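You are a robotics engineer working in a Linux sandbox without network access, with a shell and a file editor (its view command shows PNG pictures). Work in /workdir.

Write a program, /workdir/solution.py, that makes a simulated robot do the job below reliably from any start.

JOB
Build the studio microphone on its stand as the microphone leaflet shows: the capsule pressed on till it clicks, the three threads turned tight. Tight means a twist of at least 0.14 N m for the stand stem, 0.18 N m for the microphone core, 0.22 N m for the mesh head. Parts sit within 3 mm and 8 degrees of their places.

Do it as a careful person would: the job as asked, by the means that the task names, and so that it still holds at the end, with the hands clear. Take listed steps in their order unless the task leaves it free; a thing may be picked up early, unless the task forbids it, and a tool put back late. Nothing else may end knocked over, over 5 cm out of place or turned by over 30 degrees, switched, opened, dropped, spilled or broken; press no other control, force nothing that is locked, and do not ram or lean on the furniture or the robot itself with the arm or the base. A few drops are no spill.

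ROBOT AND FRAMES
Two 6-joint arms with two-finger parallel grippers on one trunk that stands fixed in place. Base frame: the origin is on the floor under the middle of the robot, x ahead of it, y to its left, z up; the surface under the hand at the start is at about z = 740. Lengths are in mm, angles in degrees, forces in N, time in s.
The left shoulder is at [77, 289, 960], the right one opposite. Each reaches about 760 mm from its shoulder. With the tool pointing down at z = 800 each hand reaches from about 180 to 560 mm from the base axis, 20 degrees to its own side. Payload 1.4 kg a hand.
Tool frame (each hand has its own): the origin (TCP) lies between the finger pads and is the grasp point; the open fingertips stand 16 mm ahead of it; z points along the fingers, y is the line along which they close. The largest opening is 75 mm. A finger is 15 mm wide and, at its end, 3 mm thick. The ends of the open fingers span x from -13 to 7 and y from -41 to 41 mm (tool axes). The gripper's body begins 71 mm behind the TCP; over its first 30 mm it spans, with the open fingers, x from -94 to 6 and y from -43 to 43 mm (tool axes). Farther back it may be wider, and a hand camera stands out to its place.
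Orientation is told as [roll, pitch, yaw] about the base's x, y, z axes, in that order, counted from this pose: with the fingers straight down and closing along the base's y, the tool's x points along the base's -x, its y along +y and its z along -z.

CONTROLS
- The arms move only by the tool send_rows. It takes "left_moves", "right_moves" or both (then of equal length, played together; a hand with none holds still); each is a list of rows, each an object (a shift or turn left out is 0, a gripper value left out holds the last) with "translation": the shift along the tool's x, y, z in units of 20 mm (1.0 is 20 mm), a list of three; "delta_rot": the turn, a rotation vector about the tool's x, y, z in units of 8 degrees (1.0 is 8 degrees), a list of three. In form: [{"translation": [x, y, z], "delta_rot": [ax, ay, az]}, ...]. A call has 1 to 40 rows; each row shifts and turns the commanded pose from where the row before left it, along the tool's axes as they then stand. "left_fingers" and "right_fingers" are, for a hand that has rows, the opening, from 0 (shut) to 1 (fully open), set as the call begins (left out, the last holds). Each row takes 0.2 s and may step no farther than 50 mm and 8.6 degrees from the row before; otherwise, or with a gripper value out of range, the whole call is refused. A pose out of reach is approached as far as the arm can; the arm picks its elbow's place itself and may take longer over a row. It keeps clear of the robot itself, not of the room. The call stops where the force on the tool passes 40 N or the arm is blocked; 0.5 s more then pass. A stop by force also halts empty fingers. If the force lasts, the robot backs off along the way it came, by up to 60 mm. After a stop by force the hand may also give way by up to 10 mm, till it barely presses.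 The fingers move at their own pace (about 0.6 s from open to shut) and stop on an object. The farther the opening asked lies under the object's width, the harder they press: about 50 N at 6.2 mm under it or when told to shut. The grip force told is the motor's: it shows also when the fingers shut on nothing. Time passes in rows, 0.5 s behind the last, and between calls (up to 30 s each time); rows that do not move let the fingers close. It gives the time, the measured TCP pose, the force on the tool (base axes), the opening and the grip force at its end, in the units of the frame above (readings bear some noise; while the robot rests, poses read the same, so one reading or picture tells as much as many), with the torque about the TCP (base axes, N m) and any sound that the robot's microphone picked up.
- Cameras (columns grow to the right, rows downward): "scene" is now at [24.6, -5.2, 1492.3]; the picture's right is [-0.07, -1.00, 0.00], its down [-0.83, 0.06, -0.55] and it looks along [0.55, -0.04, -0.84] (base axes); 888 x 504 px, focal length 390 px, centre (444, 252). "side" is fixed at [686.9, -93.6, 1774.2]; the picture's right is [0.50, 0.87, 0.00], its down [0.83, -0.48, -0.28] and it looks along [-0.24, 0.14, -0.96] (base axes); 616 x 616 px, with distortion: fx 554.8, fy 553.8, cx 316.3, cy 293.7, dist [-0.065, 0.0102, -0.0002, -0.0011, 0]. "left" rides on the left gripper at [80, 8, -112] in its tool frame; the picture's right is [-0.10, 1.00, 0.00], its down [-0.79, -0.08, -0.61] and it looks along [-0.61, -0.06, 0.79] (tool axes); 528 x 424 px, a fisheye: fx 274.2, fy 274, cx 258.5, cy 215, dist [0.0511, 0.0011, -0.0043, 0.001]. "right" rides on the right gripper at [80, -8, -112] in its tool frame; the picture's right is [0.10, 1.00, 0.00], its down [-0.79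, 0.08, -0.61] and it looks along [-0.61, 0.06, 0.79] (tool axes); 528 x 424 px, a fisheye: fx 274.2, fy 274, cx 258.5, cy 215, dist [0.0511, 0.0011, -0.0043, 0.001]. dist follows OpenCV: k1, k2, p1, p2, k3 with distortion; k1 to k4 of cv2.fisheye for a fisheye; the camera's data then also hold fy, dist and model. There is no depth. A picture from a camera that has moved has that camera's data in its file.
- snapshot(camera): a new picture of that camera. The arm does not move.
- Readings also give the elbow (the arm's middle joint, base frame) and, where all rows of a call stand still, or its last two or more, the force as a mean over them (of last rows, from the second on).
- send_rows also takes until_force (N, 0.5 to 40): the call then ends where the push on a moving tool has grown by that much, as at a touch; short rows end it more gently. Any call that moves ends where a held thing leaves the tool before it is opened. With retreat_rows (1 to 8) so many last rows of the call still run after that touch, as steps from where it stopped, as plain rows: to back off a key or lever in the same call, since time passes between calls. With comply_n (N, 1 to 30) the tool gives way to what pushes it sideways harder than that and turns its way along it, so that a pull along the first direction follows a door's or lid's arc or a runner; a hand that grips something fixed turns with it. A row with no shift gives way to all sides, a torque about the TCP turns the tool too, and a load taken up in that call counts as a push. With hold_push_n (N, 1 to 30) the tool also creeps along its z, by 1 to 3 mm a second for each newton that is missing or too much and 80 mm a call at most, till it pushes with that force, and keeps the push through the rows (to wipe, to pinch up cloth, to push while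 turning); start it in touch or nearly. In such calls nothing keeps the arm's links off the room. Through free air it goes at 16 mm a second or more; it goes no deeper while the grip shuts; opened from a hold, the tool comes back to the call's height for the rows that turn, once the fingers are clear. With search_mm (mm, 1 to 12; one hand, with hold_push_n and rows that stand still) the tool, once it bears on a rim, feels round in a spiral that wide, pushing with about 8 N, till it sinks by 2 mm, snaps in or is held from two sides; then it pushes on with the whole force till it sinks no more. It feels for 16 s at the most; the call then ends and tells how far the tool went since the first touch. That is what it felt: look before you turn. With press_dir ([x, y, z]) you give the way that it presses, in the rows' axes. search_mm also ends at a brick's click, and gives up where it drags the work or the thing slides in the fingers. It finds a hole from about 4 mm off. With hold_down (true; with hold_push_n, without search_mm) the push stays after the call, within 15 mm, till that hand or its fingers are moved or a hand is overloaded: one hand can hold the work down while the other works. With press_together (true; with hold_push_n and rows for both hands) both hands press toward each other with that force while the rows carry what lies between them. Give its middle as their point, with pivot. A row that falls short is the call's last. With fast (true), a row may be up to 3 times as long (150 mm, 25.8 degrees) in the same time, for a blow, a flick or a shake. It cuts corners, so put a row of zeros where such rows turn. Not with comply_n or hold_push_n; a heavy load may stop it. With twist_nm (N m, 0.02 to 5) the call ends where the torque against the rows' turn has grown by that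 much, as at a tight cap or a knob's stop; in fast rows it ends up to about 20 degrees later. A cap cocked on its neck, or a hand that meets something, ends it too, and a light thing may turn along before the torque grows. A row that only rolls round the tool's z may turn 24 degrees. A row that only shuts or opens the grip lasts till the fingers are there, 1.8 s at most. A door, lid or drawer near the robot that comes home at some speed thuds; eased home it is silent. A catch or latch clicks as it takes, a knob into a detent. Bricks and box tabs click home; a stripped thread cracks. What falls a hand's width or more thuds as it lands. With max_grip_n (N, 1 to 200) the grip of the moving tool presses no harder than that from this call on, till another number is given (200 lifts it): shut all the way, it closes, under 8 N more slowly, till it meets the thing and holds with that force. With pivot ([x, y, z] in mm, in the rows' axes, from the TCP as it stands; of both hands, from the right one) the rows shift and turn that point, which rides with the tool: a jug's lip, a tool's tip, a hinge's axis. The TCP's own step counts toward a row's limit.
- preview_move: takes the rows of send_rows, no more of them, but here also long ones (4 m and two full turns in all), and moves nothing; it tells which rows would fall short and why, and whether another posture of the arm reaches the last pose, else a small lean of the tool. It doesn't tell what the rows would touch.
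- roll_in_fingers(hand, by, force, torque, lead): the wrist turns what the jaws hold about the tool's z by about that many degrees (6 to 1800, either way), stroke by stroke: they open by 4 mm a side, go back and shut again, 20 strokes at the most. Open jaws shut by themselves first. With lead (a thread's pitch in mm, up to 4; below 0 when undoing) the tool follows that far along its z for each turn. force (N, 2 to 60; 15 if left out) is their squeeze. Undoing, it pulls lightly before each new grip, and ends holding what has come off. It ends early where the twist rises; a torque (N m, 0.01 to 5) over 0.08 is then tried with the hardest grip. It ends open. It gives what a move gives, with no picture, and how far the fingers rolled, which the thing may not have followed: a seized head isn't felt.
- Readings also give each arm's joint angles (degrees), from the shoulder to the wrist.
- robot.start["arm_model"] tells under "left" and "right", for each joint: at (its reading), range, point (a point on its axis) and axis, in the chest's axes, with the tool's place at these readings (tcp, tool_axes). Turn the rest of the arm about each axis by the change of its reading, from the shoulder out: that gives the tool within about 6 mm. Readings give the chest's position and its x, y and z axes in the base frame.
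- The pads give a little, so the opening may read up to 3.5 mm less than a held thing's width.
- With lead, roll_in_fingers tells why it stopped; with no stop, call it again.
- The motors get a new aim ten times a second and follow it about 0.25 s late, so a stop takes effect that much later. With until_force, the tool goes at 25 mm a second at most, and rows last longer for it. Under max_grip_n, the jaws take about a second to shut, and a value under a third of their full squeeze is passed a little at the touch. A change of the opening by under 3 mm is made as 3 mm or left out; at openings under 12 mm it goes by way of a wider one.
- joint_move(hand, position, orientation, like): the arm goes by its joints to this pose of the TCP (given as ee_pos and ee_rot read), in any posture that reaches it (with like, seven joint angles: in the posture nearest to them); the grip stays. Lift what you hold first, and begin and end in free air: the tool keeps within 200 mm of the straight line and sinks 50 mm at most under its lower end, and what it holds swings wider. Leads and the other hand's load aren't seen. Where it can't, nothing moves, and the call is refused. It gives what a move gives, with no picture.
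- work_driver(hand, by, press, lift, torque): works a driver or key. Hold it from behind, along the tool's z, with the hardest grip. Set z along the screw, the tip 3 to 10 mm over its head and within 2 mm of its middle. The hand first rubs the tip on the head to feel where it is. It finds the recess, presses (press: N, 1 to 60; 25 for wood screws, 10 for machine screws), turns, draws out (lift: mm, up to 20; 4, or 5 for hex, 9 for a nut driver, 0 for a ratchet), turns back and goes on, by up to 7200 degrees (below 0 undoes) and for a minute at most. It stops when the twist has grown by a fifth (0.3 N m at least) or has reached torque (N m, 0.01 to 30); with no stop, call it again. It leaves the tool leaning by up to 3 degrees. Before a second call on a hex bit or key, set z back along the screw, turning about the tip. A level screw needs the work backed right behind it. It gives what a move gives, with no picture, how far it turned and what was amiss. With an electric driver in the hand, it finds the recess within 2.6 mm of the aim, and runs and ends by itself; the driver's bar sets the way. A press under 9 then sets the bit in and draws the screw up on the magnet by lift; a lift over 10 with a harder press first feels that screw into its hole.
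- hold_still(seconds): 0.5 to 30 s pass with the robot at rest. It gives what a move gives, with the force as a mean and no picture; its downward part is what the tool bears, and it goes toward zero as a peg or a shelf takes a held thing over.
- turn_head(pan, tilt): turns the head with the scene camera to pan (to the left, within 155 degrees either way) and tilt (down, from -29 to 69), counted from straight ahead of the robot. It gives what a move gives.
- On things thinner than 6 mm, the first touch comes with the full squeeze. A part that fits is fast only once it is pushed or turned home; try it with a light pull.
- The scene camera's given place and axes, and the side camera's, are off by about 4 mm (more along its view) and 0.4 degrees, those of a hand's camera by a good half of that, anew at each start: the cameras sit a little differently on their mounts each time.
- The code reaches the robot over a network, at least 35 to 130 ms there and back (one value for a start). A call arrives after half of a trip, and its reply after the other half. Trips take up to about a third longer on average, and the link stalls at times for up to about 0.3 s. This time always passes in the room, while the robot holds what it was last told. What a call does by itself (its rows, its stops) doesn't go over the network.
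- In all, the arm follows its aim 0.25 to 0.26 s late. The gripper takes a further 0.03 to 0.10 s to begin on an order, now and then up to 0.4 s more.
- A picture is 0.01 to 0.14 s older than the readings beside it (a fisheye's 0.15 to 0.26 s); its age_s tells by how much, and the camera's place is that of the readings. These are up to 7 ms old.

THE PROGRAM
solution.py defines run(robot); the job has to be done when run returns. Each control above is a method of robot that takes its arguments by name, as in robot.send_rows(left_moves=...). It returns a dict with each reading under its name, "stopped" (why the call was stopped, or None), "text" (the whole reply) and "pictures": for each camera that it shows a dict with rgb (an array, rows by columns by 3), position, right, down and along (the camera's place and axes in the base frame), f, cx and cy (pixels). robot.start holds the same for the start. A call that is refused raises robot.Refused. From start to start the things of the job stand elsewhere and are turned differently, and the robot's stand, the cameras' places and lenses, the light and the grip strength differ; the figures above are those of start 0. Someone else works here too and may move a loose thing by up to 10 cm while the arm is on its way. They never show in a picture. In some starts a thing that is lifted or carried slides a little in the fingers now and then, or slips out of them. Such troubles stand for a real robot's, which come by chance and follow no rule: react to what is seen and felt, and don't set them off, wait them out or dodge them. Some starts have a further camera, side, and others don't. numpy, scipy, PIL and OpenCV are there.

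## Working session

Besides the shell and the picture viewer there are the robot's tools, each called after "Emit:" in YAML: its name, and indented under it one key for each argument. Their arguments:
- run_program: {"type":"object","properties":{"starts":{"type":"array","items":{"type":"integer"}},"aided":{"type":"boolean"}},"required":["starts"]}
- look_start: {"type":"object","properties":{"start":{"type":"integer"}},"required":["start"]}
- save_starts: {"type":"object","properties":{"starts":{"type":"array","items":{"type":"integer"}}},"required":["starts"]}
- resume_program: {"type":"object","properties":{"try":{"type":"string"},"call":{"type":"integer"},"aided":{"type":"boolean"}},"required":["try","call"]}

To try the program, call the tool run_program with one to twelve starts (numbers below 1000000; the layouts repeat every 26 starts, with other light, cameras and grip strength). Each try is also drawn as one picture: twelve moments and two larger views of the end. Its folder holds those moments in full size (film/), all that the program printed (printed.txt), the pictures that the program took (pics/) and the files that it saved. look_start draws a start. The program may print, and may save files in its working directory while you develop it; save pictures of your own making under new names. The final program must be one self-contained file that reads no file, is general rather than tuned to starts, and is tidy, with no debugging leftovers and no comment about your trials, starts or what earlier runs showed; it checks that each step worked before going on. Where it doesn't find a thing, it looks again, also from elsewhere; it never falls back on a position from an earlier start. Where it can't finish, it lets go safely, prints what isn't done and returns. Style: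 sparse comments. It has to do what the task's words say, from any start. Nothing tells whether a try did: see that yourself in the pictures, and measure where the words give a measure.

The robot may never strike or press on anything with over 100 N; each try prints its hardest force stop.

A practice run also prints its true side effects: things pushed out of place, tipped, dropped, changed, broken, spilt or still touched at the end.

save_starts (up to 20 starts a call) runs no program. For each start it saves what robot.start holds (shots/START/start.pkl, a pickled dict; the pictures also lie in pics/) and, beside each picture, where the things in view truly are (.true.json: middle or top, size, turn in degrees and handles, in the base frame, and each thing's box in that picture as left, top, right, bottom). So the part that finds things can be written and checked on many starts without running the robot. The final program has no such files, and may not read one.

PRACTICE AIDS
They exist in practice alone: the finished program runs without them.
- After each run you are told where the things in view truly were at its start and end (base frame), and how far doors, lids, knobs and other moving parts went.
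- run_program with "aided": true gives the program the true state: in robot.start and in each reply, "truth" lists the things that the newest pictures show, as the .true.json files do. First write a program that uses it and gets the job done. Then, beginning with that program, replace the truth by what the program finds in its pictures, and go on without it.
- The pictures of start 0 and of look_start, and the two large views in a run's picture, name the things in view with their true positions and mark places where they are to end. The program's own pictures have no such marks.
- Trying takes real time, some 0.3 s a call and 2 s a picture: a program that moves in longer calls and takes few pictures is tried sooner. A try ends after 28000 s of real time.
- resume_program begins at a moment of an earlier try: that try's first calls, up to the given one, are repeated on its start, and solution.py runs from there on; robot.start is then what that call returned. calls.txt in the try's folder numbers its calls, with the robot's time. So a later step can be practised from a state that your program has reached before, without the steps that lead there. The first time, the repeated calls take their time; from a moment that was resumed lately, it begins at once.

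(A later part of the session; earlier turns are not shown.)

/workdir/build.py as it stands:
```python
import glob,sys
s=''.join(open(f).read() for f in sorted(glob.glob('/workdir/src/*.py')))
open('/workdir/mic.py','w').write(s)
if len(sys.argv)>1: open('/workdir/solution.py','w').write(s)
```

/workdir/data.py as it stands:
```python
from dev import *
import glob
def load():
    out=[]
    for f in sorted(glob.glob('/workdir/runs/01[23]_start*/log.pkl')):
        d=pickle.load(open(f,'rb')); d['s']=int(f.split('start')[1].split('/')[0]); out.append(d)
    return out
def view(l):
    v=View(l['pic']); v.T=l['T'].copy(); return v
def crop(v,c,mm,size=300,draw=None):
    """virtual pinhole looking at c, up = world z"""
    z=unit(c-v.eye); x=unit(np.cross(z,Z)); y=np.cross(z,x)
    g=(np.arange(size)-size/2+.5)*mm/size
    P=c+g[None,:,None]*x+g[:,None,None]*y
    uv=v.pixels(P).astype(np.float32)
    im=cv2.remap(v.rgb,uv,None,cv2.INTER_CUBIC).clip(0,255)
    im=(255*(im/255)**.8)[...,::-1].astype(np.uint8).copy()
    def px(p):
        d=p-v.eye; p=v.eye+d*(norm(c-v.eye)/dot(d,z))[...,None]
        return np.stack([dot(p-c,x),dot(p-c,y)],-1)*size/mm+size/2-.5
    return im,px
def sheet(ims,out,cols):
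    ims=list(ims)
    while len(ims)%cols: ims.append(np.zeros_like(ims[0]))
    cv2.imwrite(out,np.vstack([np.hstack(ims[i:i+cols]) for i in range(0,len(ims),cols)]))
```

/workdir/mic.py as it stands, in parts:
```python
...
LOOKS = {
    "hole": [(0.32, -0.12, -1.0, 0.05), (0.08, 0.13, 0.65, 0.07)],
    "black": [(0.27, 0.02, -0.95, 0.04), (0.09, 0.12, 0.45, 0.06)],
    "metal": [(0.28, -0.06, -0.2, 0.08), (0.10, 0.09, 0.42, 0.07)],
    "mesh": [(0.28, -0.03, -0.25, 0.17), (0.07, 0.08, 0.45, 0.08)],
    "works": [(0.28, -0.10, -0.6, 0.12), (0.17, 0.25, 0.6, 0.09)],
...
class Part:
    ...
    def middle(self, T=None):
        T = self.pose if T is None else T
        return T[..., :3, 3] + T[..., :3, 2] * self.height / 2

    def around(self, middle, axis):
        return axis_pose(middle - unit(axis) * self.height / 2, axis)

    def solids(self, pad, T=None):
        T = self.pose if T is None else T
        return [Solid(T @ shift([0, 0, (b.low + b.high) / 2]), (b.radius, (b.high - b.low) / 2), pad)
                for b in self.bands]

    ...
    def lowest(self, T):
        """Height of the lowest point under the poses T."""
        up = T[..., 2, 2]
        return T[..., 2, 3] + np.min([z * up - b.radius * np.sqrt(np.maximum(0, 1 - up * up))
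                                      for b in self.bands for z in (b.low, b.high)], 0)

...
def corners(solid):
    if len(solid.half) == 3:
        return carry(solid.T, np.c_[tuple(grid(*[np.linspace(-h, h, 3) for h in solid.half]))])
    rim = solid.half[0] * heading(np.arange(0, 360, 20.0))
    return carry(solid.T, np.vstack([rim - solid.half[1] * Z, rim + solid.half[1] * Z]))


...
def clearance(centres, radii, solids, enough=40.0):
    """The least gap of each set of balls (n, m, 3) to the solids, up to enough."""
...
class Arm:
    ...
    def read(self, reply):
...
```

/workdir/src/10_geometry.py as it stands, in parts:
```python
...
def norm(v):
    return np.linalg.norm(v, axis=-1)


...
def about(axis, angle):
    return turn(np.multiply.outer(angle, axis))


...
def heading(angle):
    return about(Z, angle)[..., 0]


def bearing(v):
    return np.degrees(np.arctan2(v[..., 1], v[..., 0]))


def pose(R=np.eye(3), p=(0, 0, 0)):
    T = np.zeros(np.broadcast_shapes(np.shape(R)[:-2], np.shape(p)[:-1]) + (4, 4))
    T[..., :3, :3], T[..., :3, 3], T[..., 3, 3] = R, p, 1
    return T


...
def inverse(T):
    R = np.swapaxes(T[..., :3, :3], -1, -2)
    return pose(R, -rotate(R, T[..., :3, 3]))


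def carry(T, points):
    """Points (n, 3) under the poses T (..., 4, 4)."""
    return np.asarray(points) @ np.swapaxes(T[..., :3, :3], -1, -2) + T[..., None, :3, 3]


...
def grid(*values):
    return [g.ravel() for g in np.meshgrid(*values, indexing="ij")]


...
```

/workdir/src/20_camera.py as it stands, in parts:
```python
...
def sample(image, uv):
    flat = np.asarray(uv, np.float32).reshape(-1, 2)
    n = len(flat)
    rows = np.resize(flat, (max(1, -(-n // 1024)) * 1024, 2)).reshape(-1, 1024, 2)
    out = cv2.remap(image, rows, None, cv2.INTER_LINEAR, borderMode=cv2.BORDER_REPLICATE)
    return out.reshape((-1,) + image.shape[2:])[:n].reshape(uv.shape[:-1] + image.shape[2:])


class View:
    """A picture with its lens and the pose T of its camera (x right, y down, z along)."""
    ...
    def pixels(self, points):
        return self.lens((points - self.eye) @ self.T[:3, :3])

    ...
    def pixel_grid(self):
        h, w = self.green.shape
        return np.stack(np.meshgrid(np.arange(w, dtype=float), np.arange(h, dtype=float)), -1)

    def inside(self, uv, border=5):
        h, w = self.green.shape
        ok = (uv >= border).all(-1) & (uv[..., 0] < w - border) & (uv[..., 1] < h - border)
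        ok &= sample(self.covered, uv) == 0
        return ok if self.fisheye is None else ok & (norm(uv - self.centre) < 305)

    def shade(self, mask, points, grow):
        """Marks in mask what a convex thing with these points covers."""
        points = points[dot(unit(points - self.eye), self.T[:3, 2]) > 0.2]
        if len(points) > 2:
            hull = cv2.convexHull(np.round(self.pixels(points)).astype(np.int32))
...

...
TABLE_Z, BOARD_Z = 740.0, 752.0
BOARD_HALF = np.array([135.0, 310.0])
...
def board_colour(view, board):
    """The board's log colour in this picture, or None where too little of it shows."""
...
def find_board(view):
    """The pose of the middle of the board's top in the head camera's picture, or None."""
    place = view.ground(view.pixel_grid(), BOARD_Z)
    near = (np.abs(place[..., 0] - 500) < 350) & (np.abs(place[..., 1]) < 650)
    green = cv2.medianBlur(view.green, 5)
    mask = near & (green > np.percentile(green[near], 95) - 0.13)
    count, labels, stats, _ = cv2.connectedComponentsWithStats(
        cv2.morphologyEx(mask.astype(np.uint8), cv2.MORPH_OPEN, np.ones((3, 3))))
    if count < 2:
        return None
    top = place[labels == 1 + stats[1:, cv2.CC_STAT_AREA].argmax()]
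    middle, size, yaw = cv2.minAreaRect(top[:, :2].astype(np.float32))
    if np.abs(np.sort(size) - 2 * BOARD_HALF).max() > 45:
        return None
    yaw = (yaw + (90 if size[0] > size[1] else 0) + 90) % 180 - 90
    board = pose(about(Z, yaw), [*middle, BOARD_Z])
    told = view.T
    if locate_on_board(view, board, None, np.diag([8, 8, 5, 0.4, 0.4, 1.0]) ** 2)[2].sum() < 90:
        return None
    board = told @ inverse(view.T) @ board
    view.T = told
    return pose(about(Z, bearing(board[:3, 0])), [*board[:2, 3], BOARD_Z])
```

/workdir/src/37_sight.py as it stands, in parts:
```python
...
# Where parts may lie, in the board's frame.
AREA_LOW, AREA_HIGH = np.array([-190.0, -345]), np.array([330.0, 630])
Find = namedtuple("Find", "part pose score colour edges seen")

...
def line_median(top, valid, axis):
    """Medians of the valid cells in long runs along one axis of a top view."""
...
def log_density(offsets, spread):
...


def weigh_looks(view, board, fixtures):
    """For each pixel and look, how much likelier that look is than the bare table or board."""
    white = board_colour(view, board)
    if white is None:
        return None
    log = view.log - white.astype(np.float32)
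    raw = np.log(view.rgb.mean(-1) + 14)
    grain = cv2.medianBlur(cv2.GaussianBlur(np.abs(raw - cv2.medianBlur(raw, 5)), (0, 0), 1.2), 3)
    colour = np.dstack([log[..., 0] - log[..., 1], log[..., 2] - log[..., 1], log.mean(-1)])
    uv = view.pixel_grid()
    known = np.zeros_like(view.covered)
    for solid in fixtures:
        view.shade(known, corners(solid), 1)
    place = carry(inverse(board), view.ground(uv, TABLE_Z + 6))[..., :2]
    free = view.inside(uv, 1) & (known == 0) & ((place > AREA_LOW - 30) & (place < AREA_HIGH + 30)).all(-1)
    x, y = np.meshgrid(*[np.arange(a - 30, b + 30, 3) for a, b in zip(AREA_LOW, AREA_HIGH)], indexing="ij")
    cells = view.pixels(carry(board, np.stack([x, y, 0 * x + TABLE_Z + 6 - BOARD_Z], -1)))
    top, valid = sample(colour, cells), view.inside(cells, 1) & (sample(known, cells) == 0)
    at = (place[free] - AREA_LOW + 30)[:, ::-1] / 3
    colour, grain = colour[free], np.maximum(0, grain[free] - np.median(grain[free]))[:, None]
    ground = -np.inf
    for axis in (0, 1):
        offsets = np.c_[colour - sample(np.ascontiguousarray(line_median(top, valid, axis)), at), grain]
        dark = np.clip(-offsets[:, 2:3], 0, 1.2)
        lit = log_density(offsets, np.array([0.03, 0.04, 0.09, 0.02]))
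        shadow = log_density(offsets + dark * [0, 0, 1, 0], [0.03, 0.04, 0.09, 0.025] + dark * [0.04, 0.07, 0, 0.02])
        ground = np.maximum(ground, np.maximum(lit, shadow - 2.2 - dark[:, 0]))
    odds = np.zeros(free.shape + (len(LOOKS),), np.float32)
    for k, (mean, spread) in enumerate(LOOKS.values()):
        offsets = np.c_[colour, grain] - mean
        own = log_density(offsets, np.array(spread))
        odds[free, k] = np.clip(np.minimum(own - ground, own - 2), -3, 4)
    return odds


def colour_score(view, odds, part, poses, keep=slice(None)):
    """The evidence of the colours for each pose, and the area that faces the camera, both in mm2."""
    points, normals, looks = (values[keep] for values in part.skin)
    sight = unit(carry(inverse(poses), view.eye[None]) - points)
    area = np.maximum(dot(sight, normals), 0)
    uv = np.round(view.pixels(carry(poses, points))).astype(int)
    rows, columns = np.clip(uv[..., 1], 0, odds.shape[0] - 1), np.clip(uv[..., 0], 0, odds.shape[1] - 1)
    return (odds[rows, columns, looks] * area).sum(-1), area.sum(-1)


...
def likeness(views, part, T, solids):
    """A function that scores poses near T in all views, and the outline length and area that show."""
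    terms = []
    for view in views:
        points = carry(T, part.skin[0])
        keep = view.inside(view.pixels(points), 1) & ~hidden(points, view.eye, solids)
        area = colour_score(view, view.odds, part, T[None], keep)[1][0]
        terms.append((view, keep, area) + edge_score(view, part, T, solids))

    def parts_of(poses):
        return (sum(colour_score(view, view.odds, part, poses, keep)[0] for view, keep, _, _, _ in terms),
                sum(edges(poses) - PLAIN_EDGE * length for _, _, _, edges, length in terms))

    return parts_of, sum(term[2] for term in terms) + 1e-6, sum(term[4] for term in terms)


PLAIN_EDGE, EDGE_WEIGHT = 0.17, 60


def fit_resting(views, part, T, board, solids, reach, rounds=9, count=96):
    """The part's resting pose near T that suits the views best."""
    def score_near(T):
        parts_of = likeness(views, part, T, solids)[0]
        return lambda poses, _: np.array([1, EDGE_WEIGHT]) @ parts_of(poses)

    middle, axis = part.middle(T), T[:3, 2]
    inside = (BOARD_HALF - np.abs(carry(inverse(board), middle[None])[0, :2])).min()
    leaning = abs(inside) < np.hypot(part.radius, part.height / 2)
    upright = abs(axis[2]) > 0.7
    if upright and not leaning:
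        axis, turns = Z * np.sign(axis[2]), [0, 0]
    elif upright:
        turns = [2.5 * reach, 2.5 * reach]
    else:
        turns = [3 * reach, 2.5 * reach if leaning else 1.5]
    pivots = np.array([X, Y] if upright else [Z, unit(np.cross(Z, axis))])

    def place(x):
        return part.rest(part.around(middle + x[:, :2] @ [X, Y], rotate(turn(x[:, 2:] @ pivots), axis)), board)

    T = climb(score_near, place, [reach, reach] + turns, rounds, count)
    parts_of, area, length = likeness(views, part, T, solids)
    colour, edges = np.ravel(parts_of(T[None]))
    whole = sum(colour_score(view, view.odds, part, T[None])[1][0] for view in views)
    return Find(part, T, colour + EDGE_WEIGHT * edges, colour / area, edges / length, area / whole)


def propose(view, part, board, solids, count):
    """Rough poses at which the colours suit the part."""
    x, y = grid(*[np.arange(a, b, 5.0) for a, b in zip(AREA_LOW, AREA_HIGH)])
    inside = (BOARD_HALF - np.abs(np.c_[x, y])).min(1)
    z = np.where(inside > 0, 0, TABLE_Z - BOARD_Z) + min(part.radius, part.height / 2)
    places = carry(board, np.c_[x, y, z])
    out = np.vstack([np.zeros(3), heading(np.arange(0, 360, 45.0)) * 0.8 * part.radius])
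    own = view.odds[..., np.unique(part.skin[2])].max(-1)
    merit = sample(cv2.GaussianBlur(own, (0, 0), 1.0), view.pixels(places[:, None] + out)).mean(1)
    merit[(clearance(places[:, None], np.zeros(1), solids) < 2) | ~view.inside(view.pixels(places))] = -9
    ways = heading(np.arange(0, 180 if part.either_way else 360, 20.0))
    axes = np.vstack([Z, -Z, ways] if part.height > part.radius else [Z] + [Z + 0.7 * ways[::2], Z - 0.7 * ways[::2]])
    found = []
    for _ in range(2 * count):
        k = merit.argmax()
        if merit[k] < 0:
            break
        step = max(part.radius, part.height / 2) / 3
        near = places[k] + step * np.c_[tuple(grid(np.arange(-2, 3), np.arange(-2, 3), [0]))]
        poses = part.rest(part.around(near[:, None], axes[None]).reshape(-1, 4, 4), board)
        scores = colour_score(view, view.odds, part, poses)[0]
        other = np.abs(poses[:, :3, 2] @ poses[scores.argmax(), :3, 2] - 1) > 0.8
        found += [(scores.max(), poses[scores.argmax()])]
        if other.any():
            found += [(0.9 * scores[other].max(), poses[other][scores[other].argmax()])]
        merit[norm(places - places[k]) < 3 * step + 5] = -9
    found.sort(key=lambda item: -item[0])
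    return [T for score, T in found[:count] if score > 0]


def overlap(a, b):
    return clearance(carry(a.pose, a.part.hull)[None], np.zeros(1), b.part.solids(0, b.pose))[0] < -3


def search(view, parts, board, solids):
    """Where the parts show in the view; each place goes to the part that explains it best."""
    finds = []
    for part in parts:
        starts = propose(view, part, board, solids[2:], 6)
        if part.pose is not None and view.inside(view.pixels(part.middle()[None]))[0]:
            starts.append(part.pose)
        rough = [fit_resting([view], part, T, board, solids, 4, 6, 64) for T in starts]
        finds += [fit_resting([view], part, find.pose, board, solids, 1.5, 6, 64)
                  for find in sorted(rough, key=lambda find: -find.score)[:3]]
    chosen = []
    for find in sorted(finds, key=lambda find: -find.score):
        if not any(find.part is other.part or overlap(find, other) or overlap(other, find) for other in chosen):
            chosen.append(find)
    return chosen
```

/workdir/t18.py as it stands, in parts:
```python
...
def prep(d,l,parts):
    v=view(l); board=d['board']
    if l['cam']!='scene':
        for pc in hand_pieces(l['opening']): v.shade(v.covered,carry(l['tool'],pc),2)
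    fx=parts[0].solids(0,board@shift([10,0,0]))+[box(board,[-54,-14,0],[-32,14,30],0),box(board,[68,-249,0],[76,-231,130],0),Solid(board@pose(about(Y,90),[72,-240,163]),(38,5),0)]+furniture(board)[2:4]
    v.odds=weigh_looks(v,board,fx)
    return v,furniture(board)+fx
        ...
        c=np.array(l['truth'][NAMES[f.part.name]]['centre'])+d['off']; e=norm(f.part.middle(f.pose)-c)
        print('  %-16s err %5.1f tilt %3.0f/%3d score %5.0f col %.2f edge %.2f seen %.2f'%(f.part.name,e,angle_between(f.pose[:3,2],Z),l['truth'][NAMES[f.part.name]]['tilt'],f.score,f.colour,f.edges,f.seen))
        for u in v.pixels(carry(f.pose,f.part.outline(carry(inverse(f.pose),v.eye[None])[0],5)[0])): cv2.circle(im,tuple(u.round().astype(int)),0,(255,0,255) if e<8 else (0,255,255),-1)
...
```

View /workdir/pics/a.png

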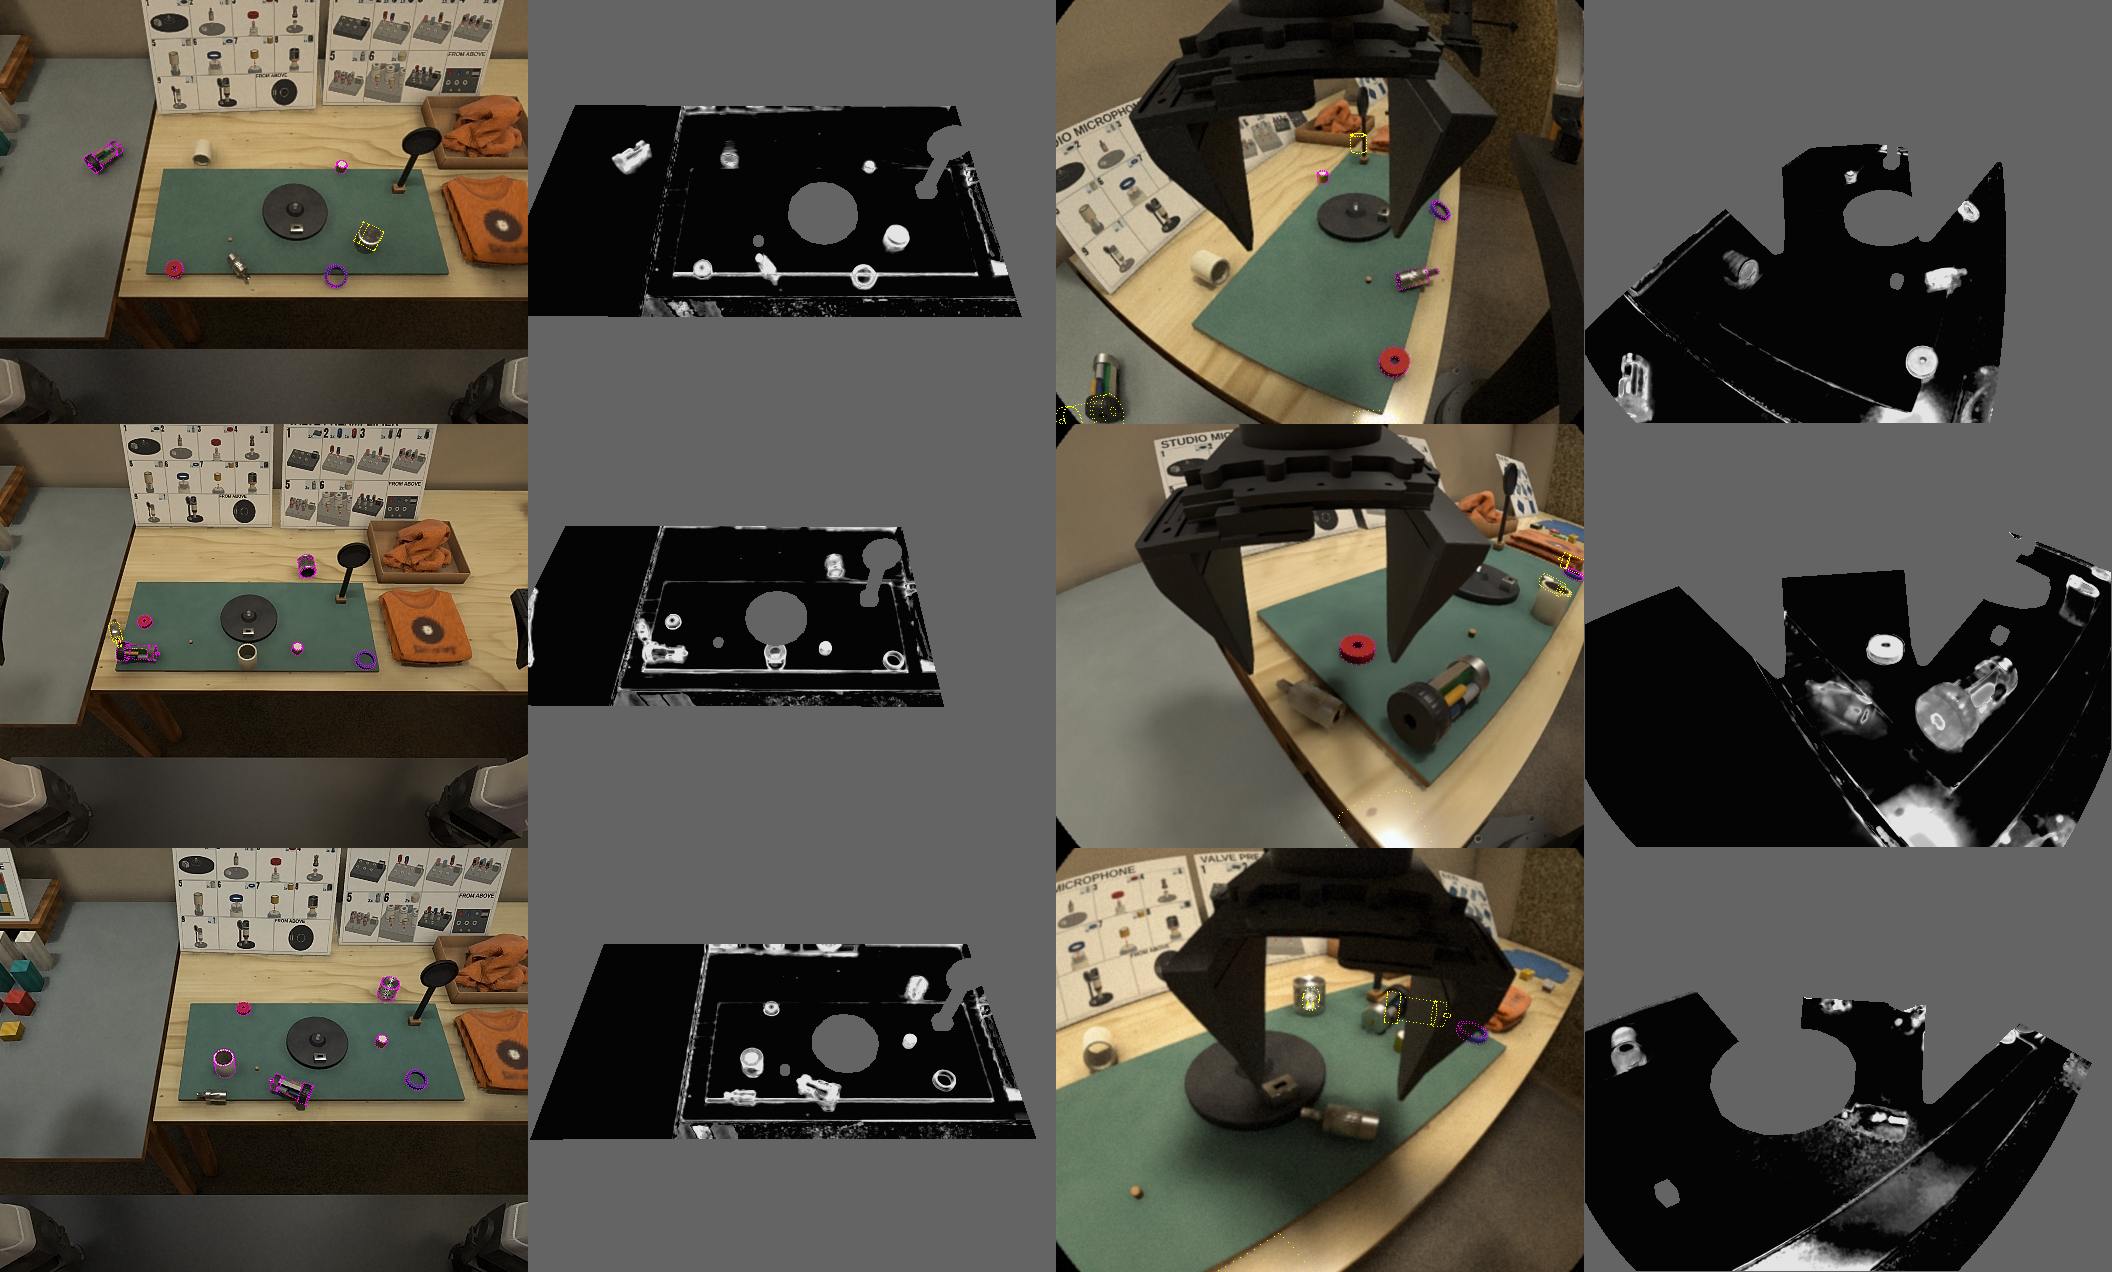

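```bash
cd /workdir; python3 - <<'E'
s=open('src/20_camera.py').read()
s=s.replace('''    board = told @ inverse(view.T) @ board
    view.T = told
    return pose(about(Z, bearing(board[:3, 0])), [*board[:2, 3], BOARD_Z])
''','''    seen = told @ inverse(view.T) @ board
    level = pose(about(Z, bearing(seen[:3, 0])), [*seen[:2, 3], BOARD_Z])
    view.T = level @ inverse(board) @ view.T
    return level
''')
open('src/20_camera.py','w').write(s)
s=open('src/37_sight.py').read()
a=s.index('def weigh_looks'); b=s.index('def colour_score')
s=s[:a]+'''def weigh_looks(view, board, fixtures):
    """Notes in the view, for each pixel and look, how much likelier that look is than the bare table or board."""
    white = board_colour(view, board)
    view.odds = np.zeros(view.green.shape + (len(LOOKS),), np.float32)
    if white is None:
        return
    log = view.log - white.astype(np.float32)
    colour = np.dstack([log[..., 0] - log[..., 1], log[..., 2] - log[..., 1], log.mean(-1)])
    raw = np.log(view.rgb.mean(-1) + 14)
    grain = cv2.medianBlur(cv2.GaussianBlur(np.abs(raw - cv2.medianBlur(raw, 5)), (0, 0), 1.2), 3)
    uv = view.pixel_grid()
    top, low = (carry(inverse(board), view.ground(uv, z))[..., :2] for z in (BOARD_Z, TABLE_Z))
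    blur = 1.5 + 1.5 * norm(view.eye - board[:3, 3]) / view.focal[0]
    green = (np.abs(top) < BOARD_HALF - blur).all(-1)
    table = ((np.abs(top) > BOARD_HALF + blur).any(-1) & (np.abs(low) > BOARD_HALF + blur).any(-1)
             & ((low > AREA_LOW) & (low < AREA_HIGH)).all(-1))
    known = np.zeros_like(view.covered)
    for solid in fixtures:
        view.shade(known, corners(solid), 1)
    free = view.inside(uv, 1) & (known == 0) & (green | table)
    if not free.any():
        return
    x, y = np.meshgrid(*[np.arange(a, b, 3) for a, b in zip(AREA_LOW, AREA_HIGH)], indexing="ij")
    cells = view.pixels(carry(board, np.stack([x, y, 0 * x + TABLE_Z - BOARD_Z], -1)))
    plan, valid = sample(colour, cells), view.inside(cells, 1) & (sample(np.float32(free & table), cells) == 1)
    at = (low[free] - AREA_LOW)[:, ::-1] / 3
    seen = np.c_[colour[free], np.maximum(0, grain[free] - np.median(grain[free]))]
    ground = -np.inf
    for axis in (0, 1):
        usual = sample(np.ascontiguousarray(line_median(plan, valid, axis)), at) * table[free, None]
        offsets = seen - np.pad(usual, [(0, 0), (0, 1)])
        dark, glare = np.clip(-offsets[:, 2:3], 0, 1.3), np.clip(offsets[:, 2:3], 0, 0.6)
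        spread = np.array([0.03, 0.04, 0.09, 0.02])
        other = log_density(offsets + dark * [0, 0, 1, 0] - glare * [-0.15, 0.25, 1, 0],
                            spread + dark * [0.03, 0.06, 0, 0.02] + glare * [0.1, 0.15, 0, 0])
        ground = np.maximum(ground, np.maximum(log_density(offsets, spread), other - 2.2 - (dark + glare)[:, 0]))
    for k, (mean, spread) in enumerate(LOOKS.values()):
        own = log_density(seen - mean, np.array(spread))
        view.odds[free, k] = np.clip(own - np.maximum(ground, 2), -3, 4)


'''+s[b:]
s=s.replace('def colour_score(view, odds, part','def colour_score(view, part').replace('colour_score(view, view.odds, part','colour_score(view, part')
s=s.replace('''    rows, columns = np.clip(uv[..., 1], 0, odds.shape[0] - 1), np.clip(uv[..., 0], 0, odds.shape[1] - 1)
    return (odds[rows''','''    rows, columns = np.clip(uv[..., 1], 0, view.odds.shape[0] - 1), np.clip(uv[..., 0], 0, view.odds.shape[1] - 1)
    return (view.odds[rows''')
s=s.replace('np.array([-190.0, -345]), np.array([330.0, 630])','np.array([-183.0, -340]), np.array([330.0, 630])')
s=s.replace('"part pose score colour edges seen"','"part pose score colour edges seen halo"')
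s=s.replace('''    return Find(part, T, colour + EDGE_WEIGHT * edges, colour / area, edges / length, area / whole)
''','''    halo = np.mean([surroundings(view, part, T) for view in views])
    return Find(part, T, colour + EDGE_WEIGHT * edges - 2 * halo * area, colour / area, edges / length, area / whole, halo)
''')
s=s.replace('''PLAIN_EDGE, EDGE_WEIGHT = 0.17, 60
''','''PLAIN_EDGE, EDGE_WEIGHT = 0.2, 70


def surroundings(view, part, T):
    """The share of a band round the part's outline that is not bare ground."""
    inner, outer = np.zeros_like(view.covered), np.zeros_like(view.covered)
    scale = view.focal[0] / norm(T[:3, 3] - view.eye)
    for solid in part.solids(0, T):
        view.shade(inner, corners(solid), int(1 + 2 * scale))
        view.shade(outer, corners(solid), int(2 + 7 * scale))
    return (view.odds[outer > inner].max(-1, initial=0) > 1).sum() / max(1, (outer > inner).sum())
''')
a=s.index('def propose'); b=s.index('def overlap')
s=s[:a]+'''def propose(view, part, board, solids, count):
    """Rough poses at which the colours suit the part."""
    step = max(5, part.radius / 2.5)
    x, y = grid(*[np.arange(a, b, step) for a, b in zip(AREA_LOW, AREA_HIGH)])
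    floor = np.where((np.abs(np.c_[x, y]) < BOARD_HALF).all(1), BOARD_Z, TABLE_Z)
    places = carry(board, np.c_[x, y, floor - BOARD_Z + min(part.radius, part.height / 2)])
    out = np.vstack([np.zeros(3), heading(np.arange(0, 360, 45.0)) * 0.8 * part.radius])
    own = cv2.GaussianBlur(view.odds[..., np.unique(part.skin[2])].max(-1), (0, 0), 1.0)
    merit = np.maximum(sample(own, view.pixels(places[:, None] + out)), -0.5).mean(1)
    merit[(clearance(places[:, None], np.zeros(1), solids) < 2) | ~view.inside(view.pixels(places))] = 0
    best = np.argsort(-merit)[:min(400, (merit > 0.1).sum())]
    if not len(best):
        return []
    ways = heading(np.arange(0, 180 if part.either_way else 360, 22.5))
    axes = np.vstack([Z, -Z, ways] if part.height > part.radius else [Z, Z + 0.7 * ways[::2], Z - 0.7 * ways[::2]])
    poses = part.around(places[best, None], axes[None])
    poses[..., 2, 3] += (floor[best, None] - part.lowest(poses)) * (part.height > part.radius)
    poses = poses.reshape(-1, 4, 4)
    scores = colour_score(view, part, poses, slice(None, None, 3))[0]
    found = []
    while len(found) < count and scores.max() > 0:
        T = poses[scores.argmax()]
        apart = norm(part.middle(poses) - part.middle(T)) / (part.radius + part.height / 2)
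        alike = np.abs(poses[:, :3, 2] @ T[:3, 2]) if part.either_way else poses[:, :3, 2] @ T[:3, 2]
        scores[apart < 1] *= np.where(alike[apart < 1] > 0.5, 0, 0.7)
        found.append(T)
    return found


'''+s[b:]
s=s.replace('propose(view, part, board, solids[2:], 6)','propose(view, part, board, solids[2:], 7 if part.height > part.radius else 2)')
open('src/37_sight.py','w').write(s)
s=open('t18.py').read()
s=s.replace("v.odds=weigh_looks(v,board,fx)","weigh_looks(v,board,fx)").replace("    if l['cam']!='scene':\n","    if l['cam']=='scene': v=View(l['pic']); find_board(v)\n    else:\n")
s=s.replace("seen %.2f'","seen %.2f halo %.2f'").replace("f.edges,f.seen","f.edges,f.seen,f.halo")
open('t18.py','w').write(s)
E
python3 build.py; python3 t18.py "[(0,0),(0,1),(3,0),(3,3),(14,0),(5,9)]"
```

```text
0 0 0.3 2.0
  mesh head        err   3.8 tilt   0/  0 score 12717 col 2.76 edge 0.19 seen 1.00 halo 0.00
  microphone core  err   2.0 tilt  90/ 94 score 10467 col 2.00 edge 0.13 seen 1.00 halo 0.04
  trim ring        err   4.0 tilt  35/ 27 score  9351 col 2.40 edge 0.33 seen 1.00 halo 0.02
  sleeve           err 436.0 tilt   0/ 90 score  8635 col 1.44 edge 0.20 seen 1.00 halo 0.00
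  rubber damper    err   5.4 tilt  23/  0 score  8525 col 2.50 edge 0.48 seen 1.00 halo 0.00
  capsule          err   2.3 tilt   4/  0 score  4988 col 1.24 edge 0.30 seen 1.00 halo 0.00
  stand stem       err   4.1 tilt  88/ 90 score  4693 col 2.91 edge 0.07 seen 1.00 halo 0.03
0 1 0.2 1.8
  rubber damper    err   5.1 tilt  18/  0 score  8542 col 2.37 edge 0.49 seen 1.00 halo 0.00
  trim ring        err   2.8 tilt  30/ 27 score  5835 col 1.37 edge 0.34 seen 0.79 halo 0.00
  stand stem       err   1.6 tilt  88/ 90 score  5354 col 2.35 edge 0.16 seen 1.00 halo 0.00
  capsule          err   2.6 tilt   3/  0 score  4042 col 1.24 edge 0.27 seen 1.00 halo 0.00
  microphone core  err   3.8 tilt  91/ 94 score  3876 col 0.14 edge 0.12 seen 0.89 halo 0.00
  sleeve           err  14.6 tilt  90/ 90 score  -319 col -0.03 edge -0.02 seen 1.00 halo 0.00
3 0 0.3 2.4
  mesh head        err   1.3 tilt  92/ 90 score 16417 col 2.31 edge 0.35 seen 1.00 halo 0.00
  sleeve           err   3.3 tilt   0/  0 score 14613 col 2.07 edge 0.40 seen 1.00 halo 0.02
  microphone core  err   3.9 tilt  96/ 94 score 10526 col 1.38 edge 0.17 seen 1.00 halo 0.04
  trim ring        err   4.4 tilt   0/  0 score  9894 col 2.66 edge 0.34 seen 1.00 halo 0.02
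  rubber damper    err   3.6 tilt   0/  0 score  9336 col 2.19 edge 0.54 seen 1.00 halo 0.00
  capsule          err   3.8 tilt   0/  0 score  7219 col 2.44 edge 0.41 seen 1.00 halo 0.00
  stand stem       err  26.7 tilt  17/ 90 score  3899 col 2.32 edge 0.09 seen 1.00 halo 0.09
3 3 0.2 3.2
  sleeve           err   6.9 tilt   5/  0 score 14890 col 3.76 edge 0.26 seen 1.00 halo 0.03
  microphone core  err   1.7 tilt  93/ 94 score 13819 col 2.82 edge 0.20 seen 1.00 halo 0.00
  rubber damper    err   1.8 tilt   0/  0 score  8592 col 3.41 edge 0.50 seen 1.00 halo 0.00
  trim ring        err   1.3 tilt   0/  0 score  6562 col 2.92 edge 0.31 seen 0.98 halo 0.03
  stand stem       err 438.0 tilt  82/ 90 score  4902 col 3.56 edge 0.07 seen 1.00 halo 0.27
  capsule          err  43.1 tilt  93/  0 score   696 col 2.10 edge 0.01 seen 1.00 halo 0.62
14 0 0.3 2.3
  mesh head        err 463.0 tilt   0/  0 score 14943 col 2.71 edge 0.28 seen 1.00 halo 0.00
  trim ring        err   5.0 tilt   0/  0 score 10774 col 2.25 edge 0.37 seen 1.00 halo 0.00
  microphone core  err   3.8 tilt  92/ 94 score  8701 col 1.52 edge 0.14 seen 1.00 halo 0.09
  rubber damper    err   1.2 tilt   0/  0 score  7799 col 1.79 edge 0.49 seen 1.00 halo 0.00
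  capsule          err   3.6 tilt   0/  0 score  7663 col 2.54 edge 0.43 seen 1.00 halo 0.00
  sleeve           err 464.1 tilt   0/  0 score  6146 col 0.59 edge 0.17 seen 1.00 halo 0.00
  stand stem       err   1.4 tilt  88/ 90 score  4203 col 1.54 edge 0.15 seen 1.00 halo 0.01
5 9 0.2 2.7
  stand stem       err   2.6 tilt  87/ 90 score  5290 col 2.96 edge 0.17 seen 1.00 halo 0.14
  microphone core  err  19.9 tilt  82/ 94 score  2229 col 3.01 edge 0.05 seen 0.30 halo 0.01
  trim ring        err  30.3 tilt  28/  0 score  1761 col 0.78 edge 0.11 seen 0.86 halo 0.04
  sleeve           err 310.0 tilt  92/ 90 score  1597 col 2.15 edge 0.05 seen 0.31 halo 0.00
```

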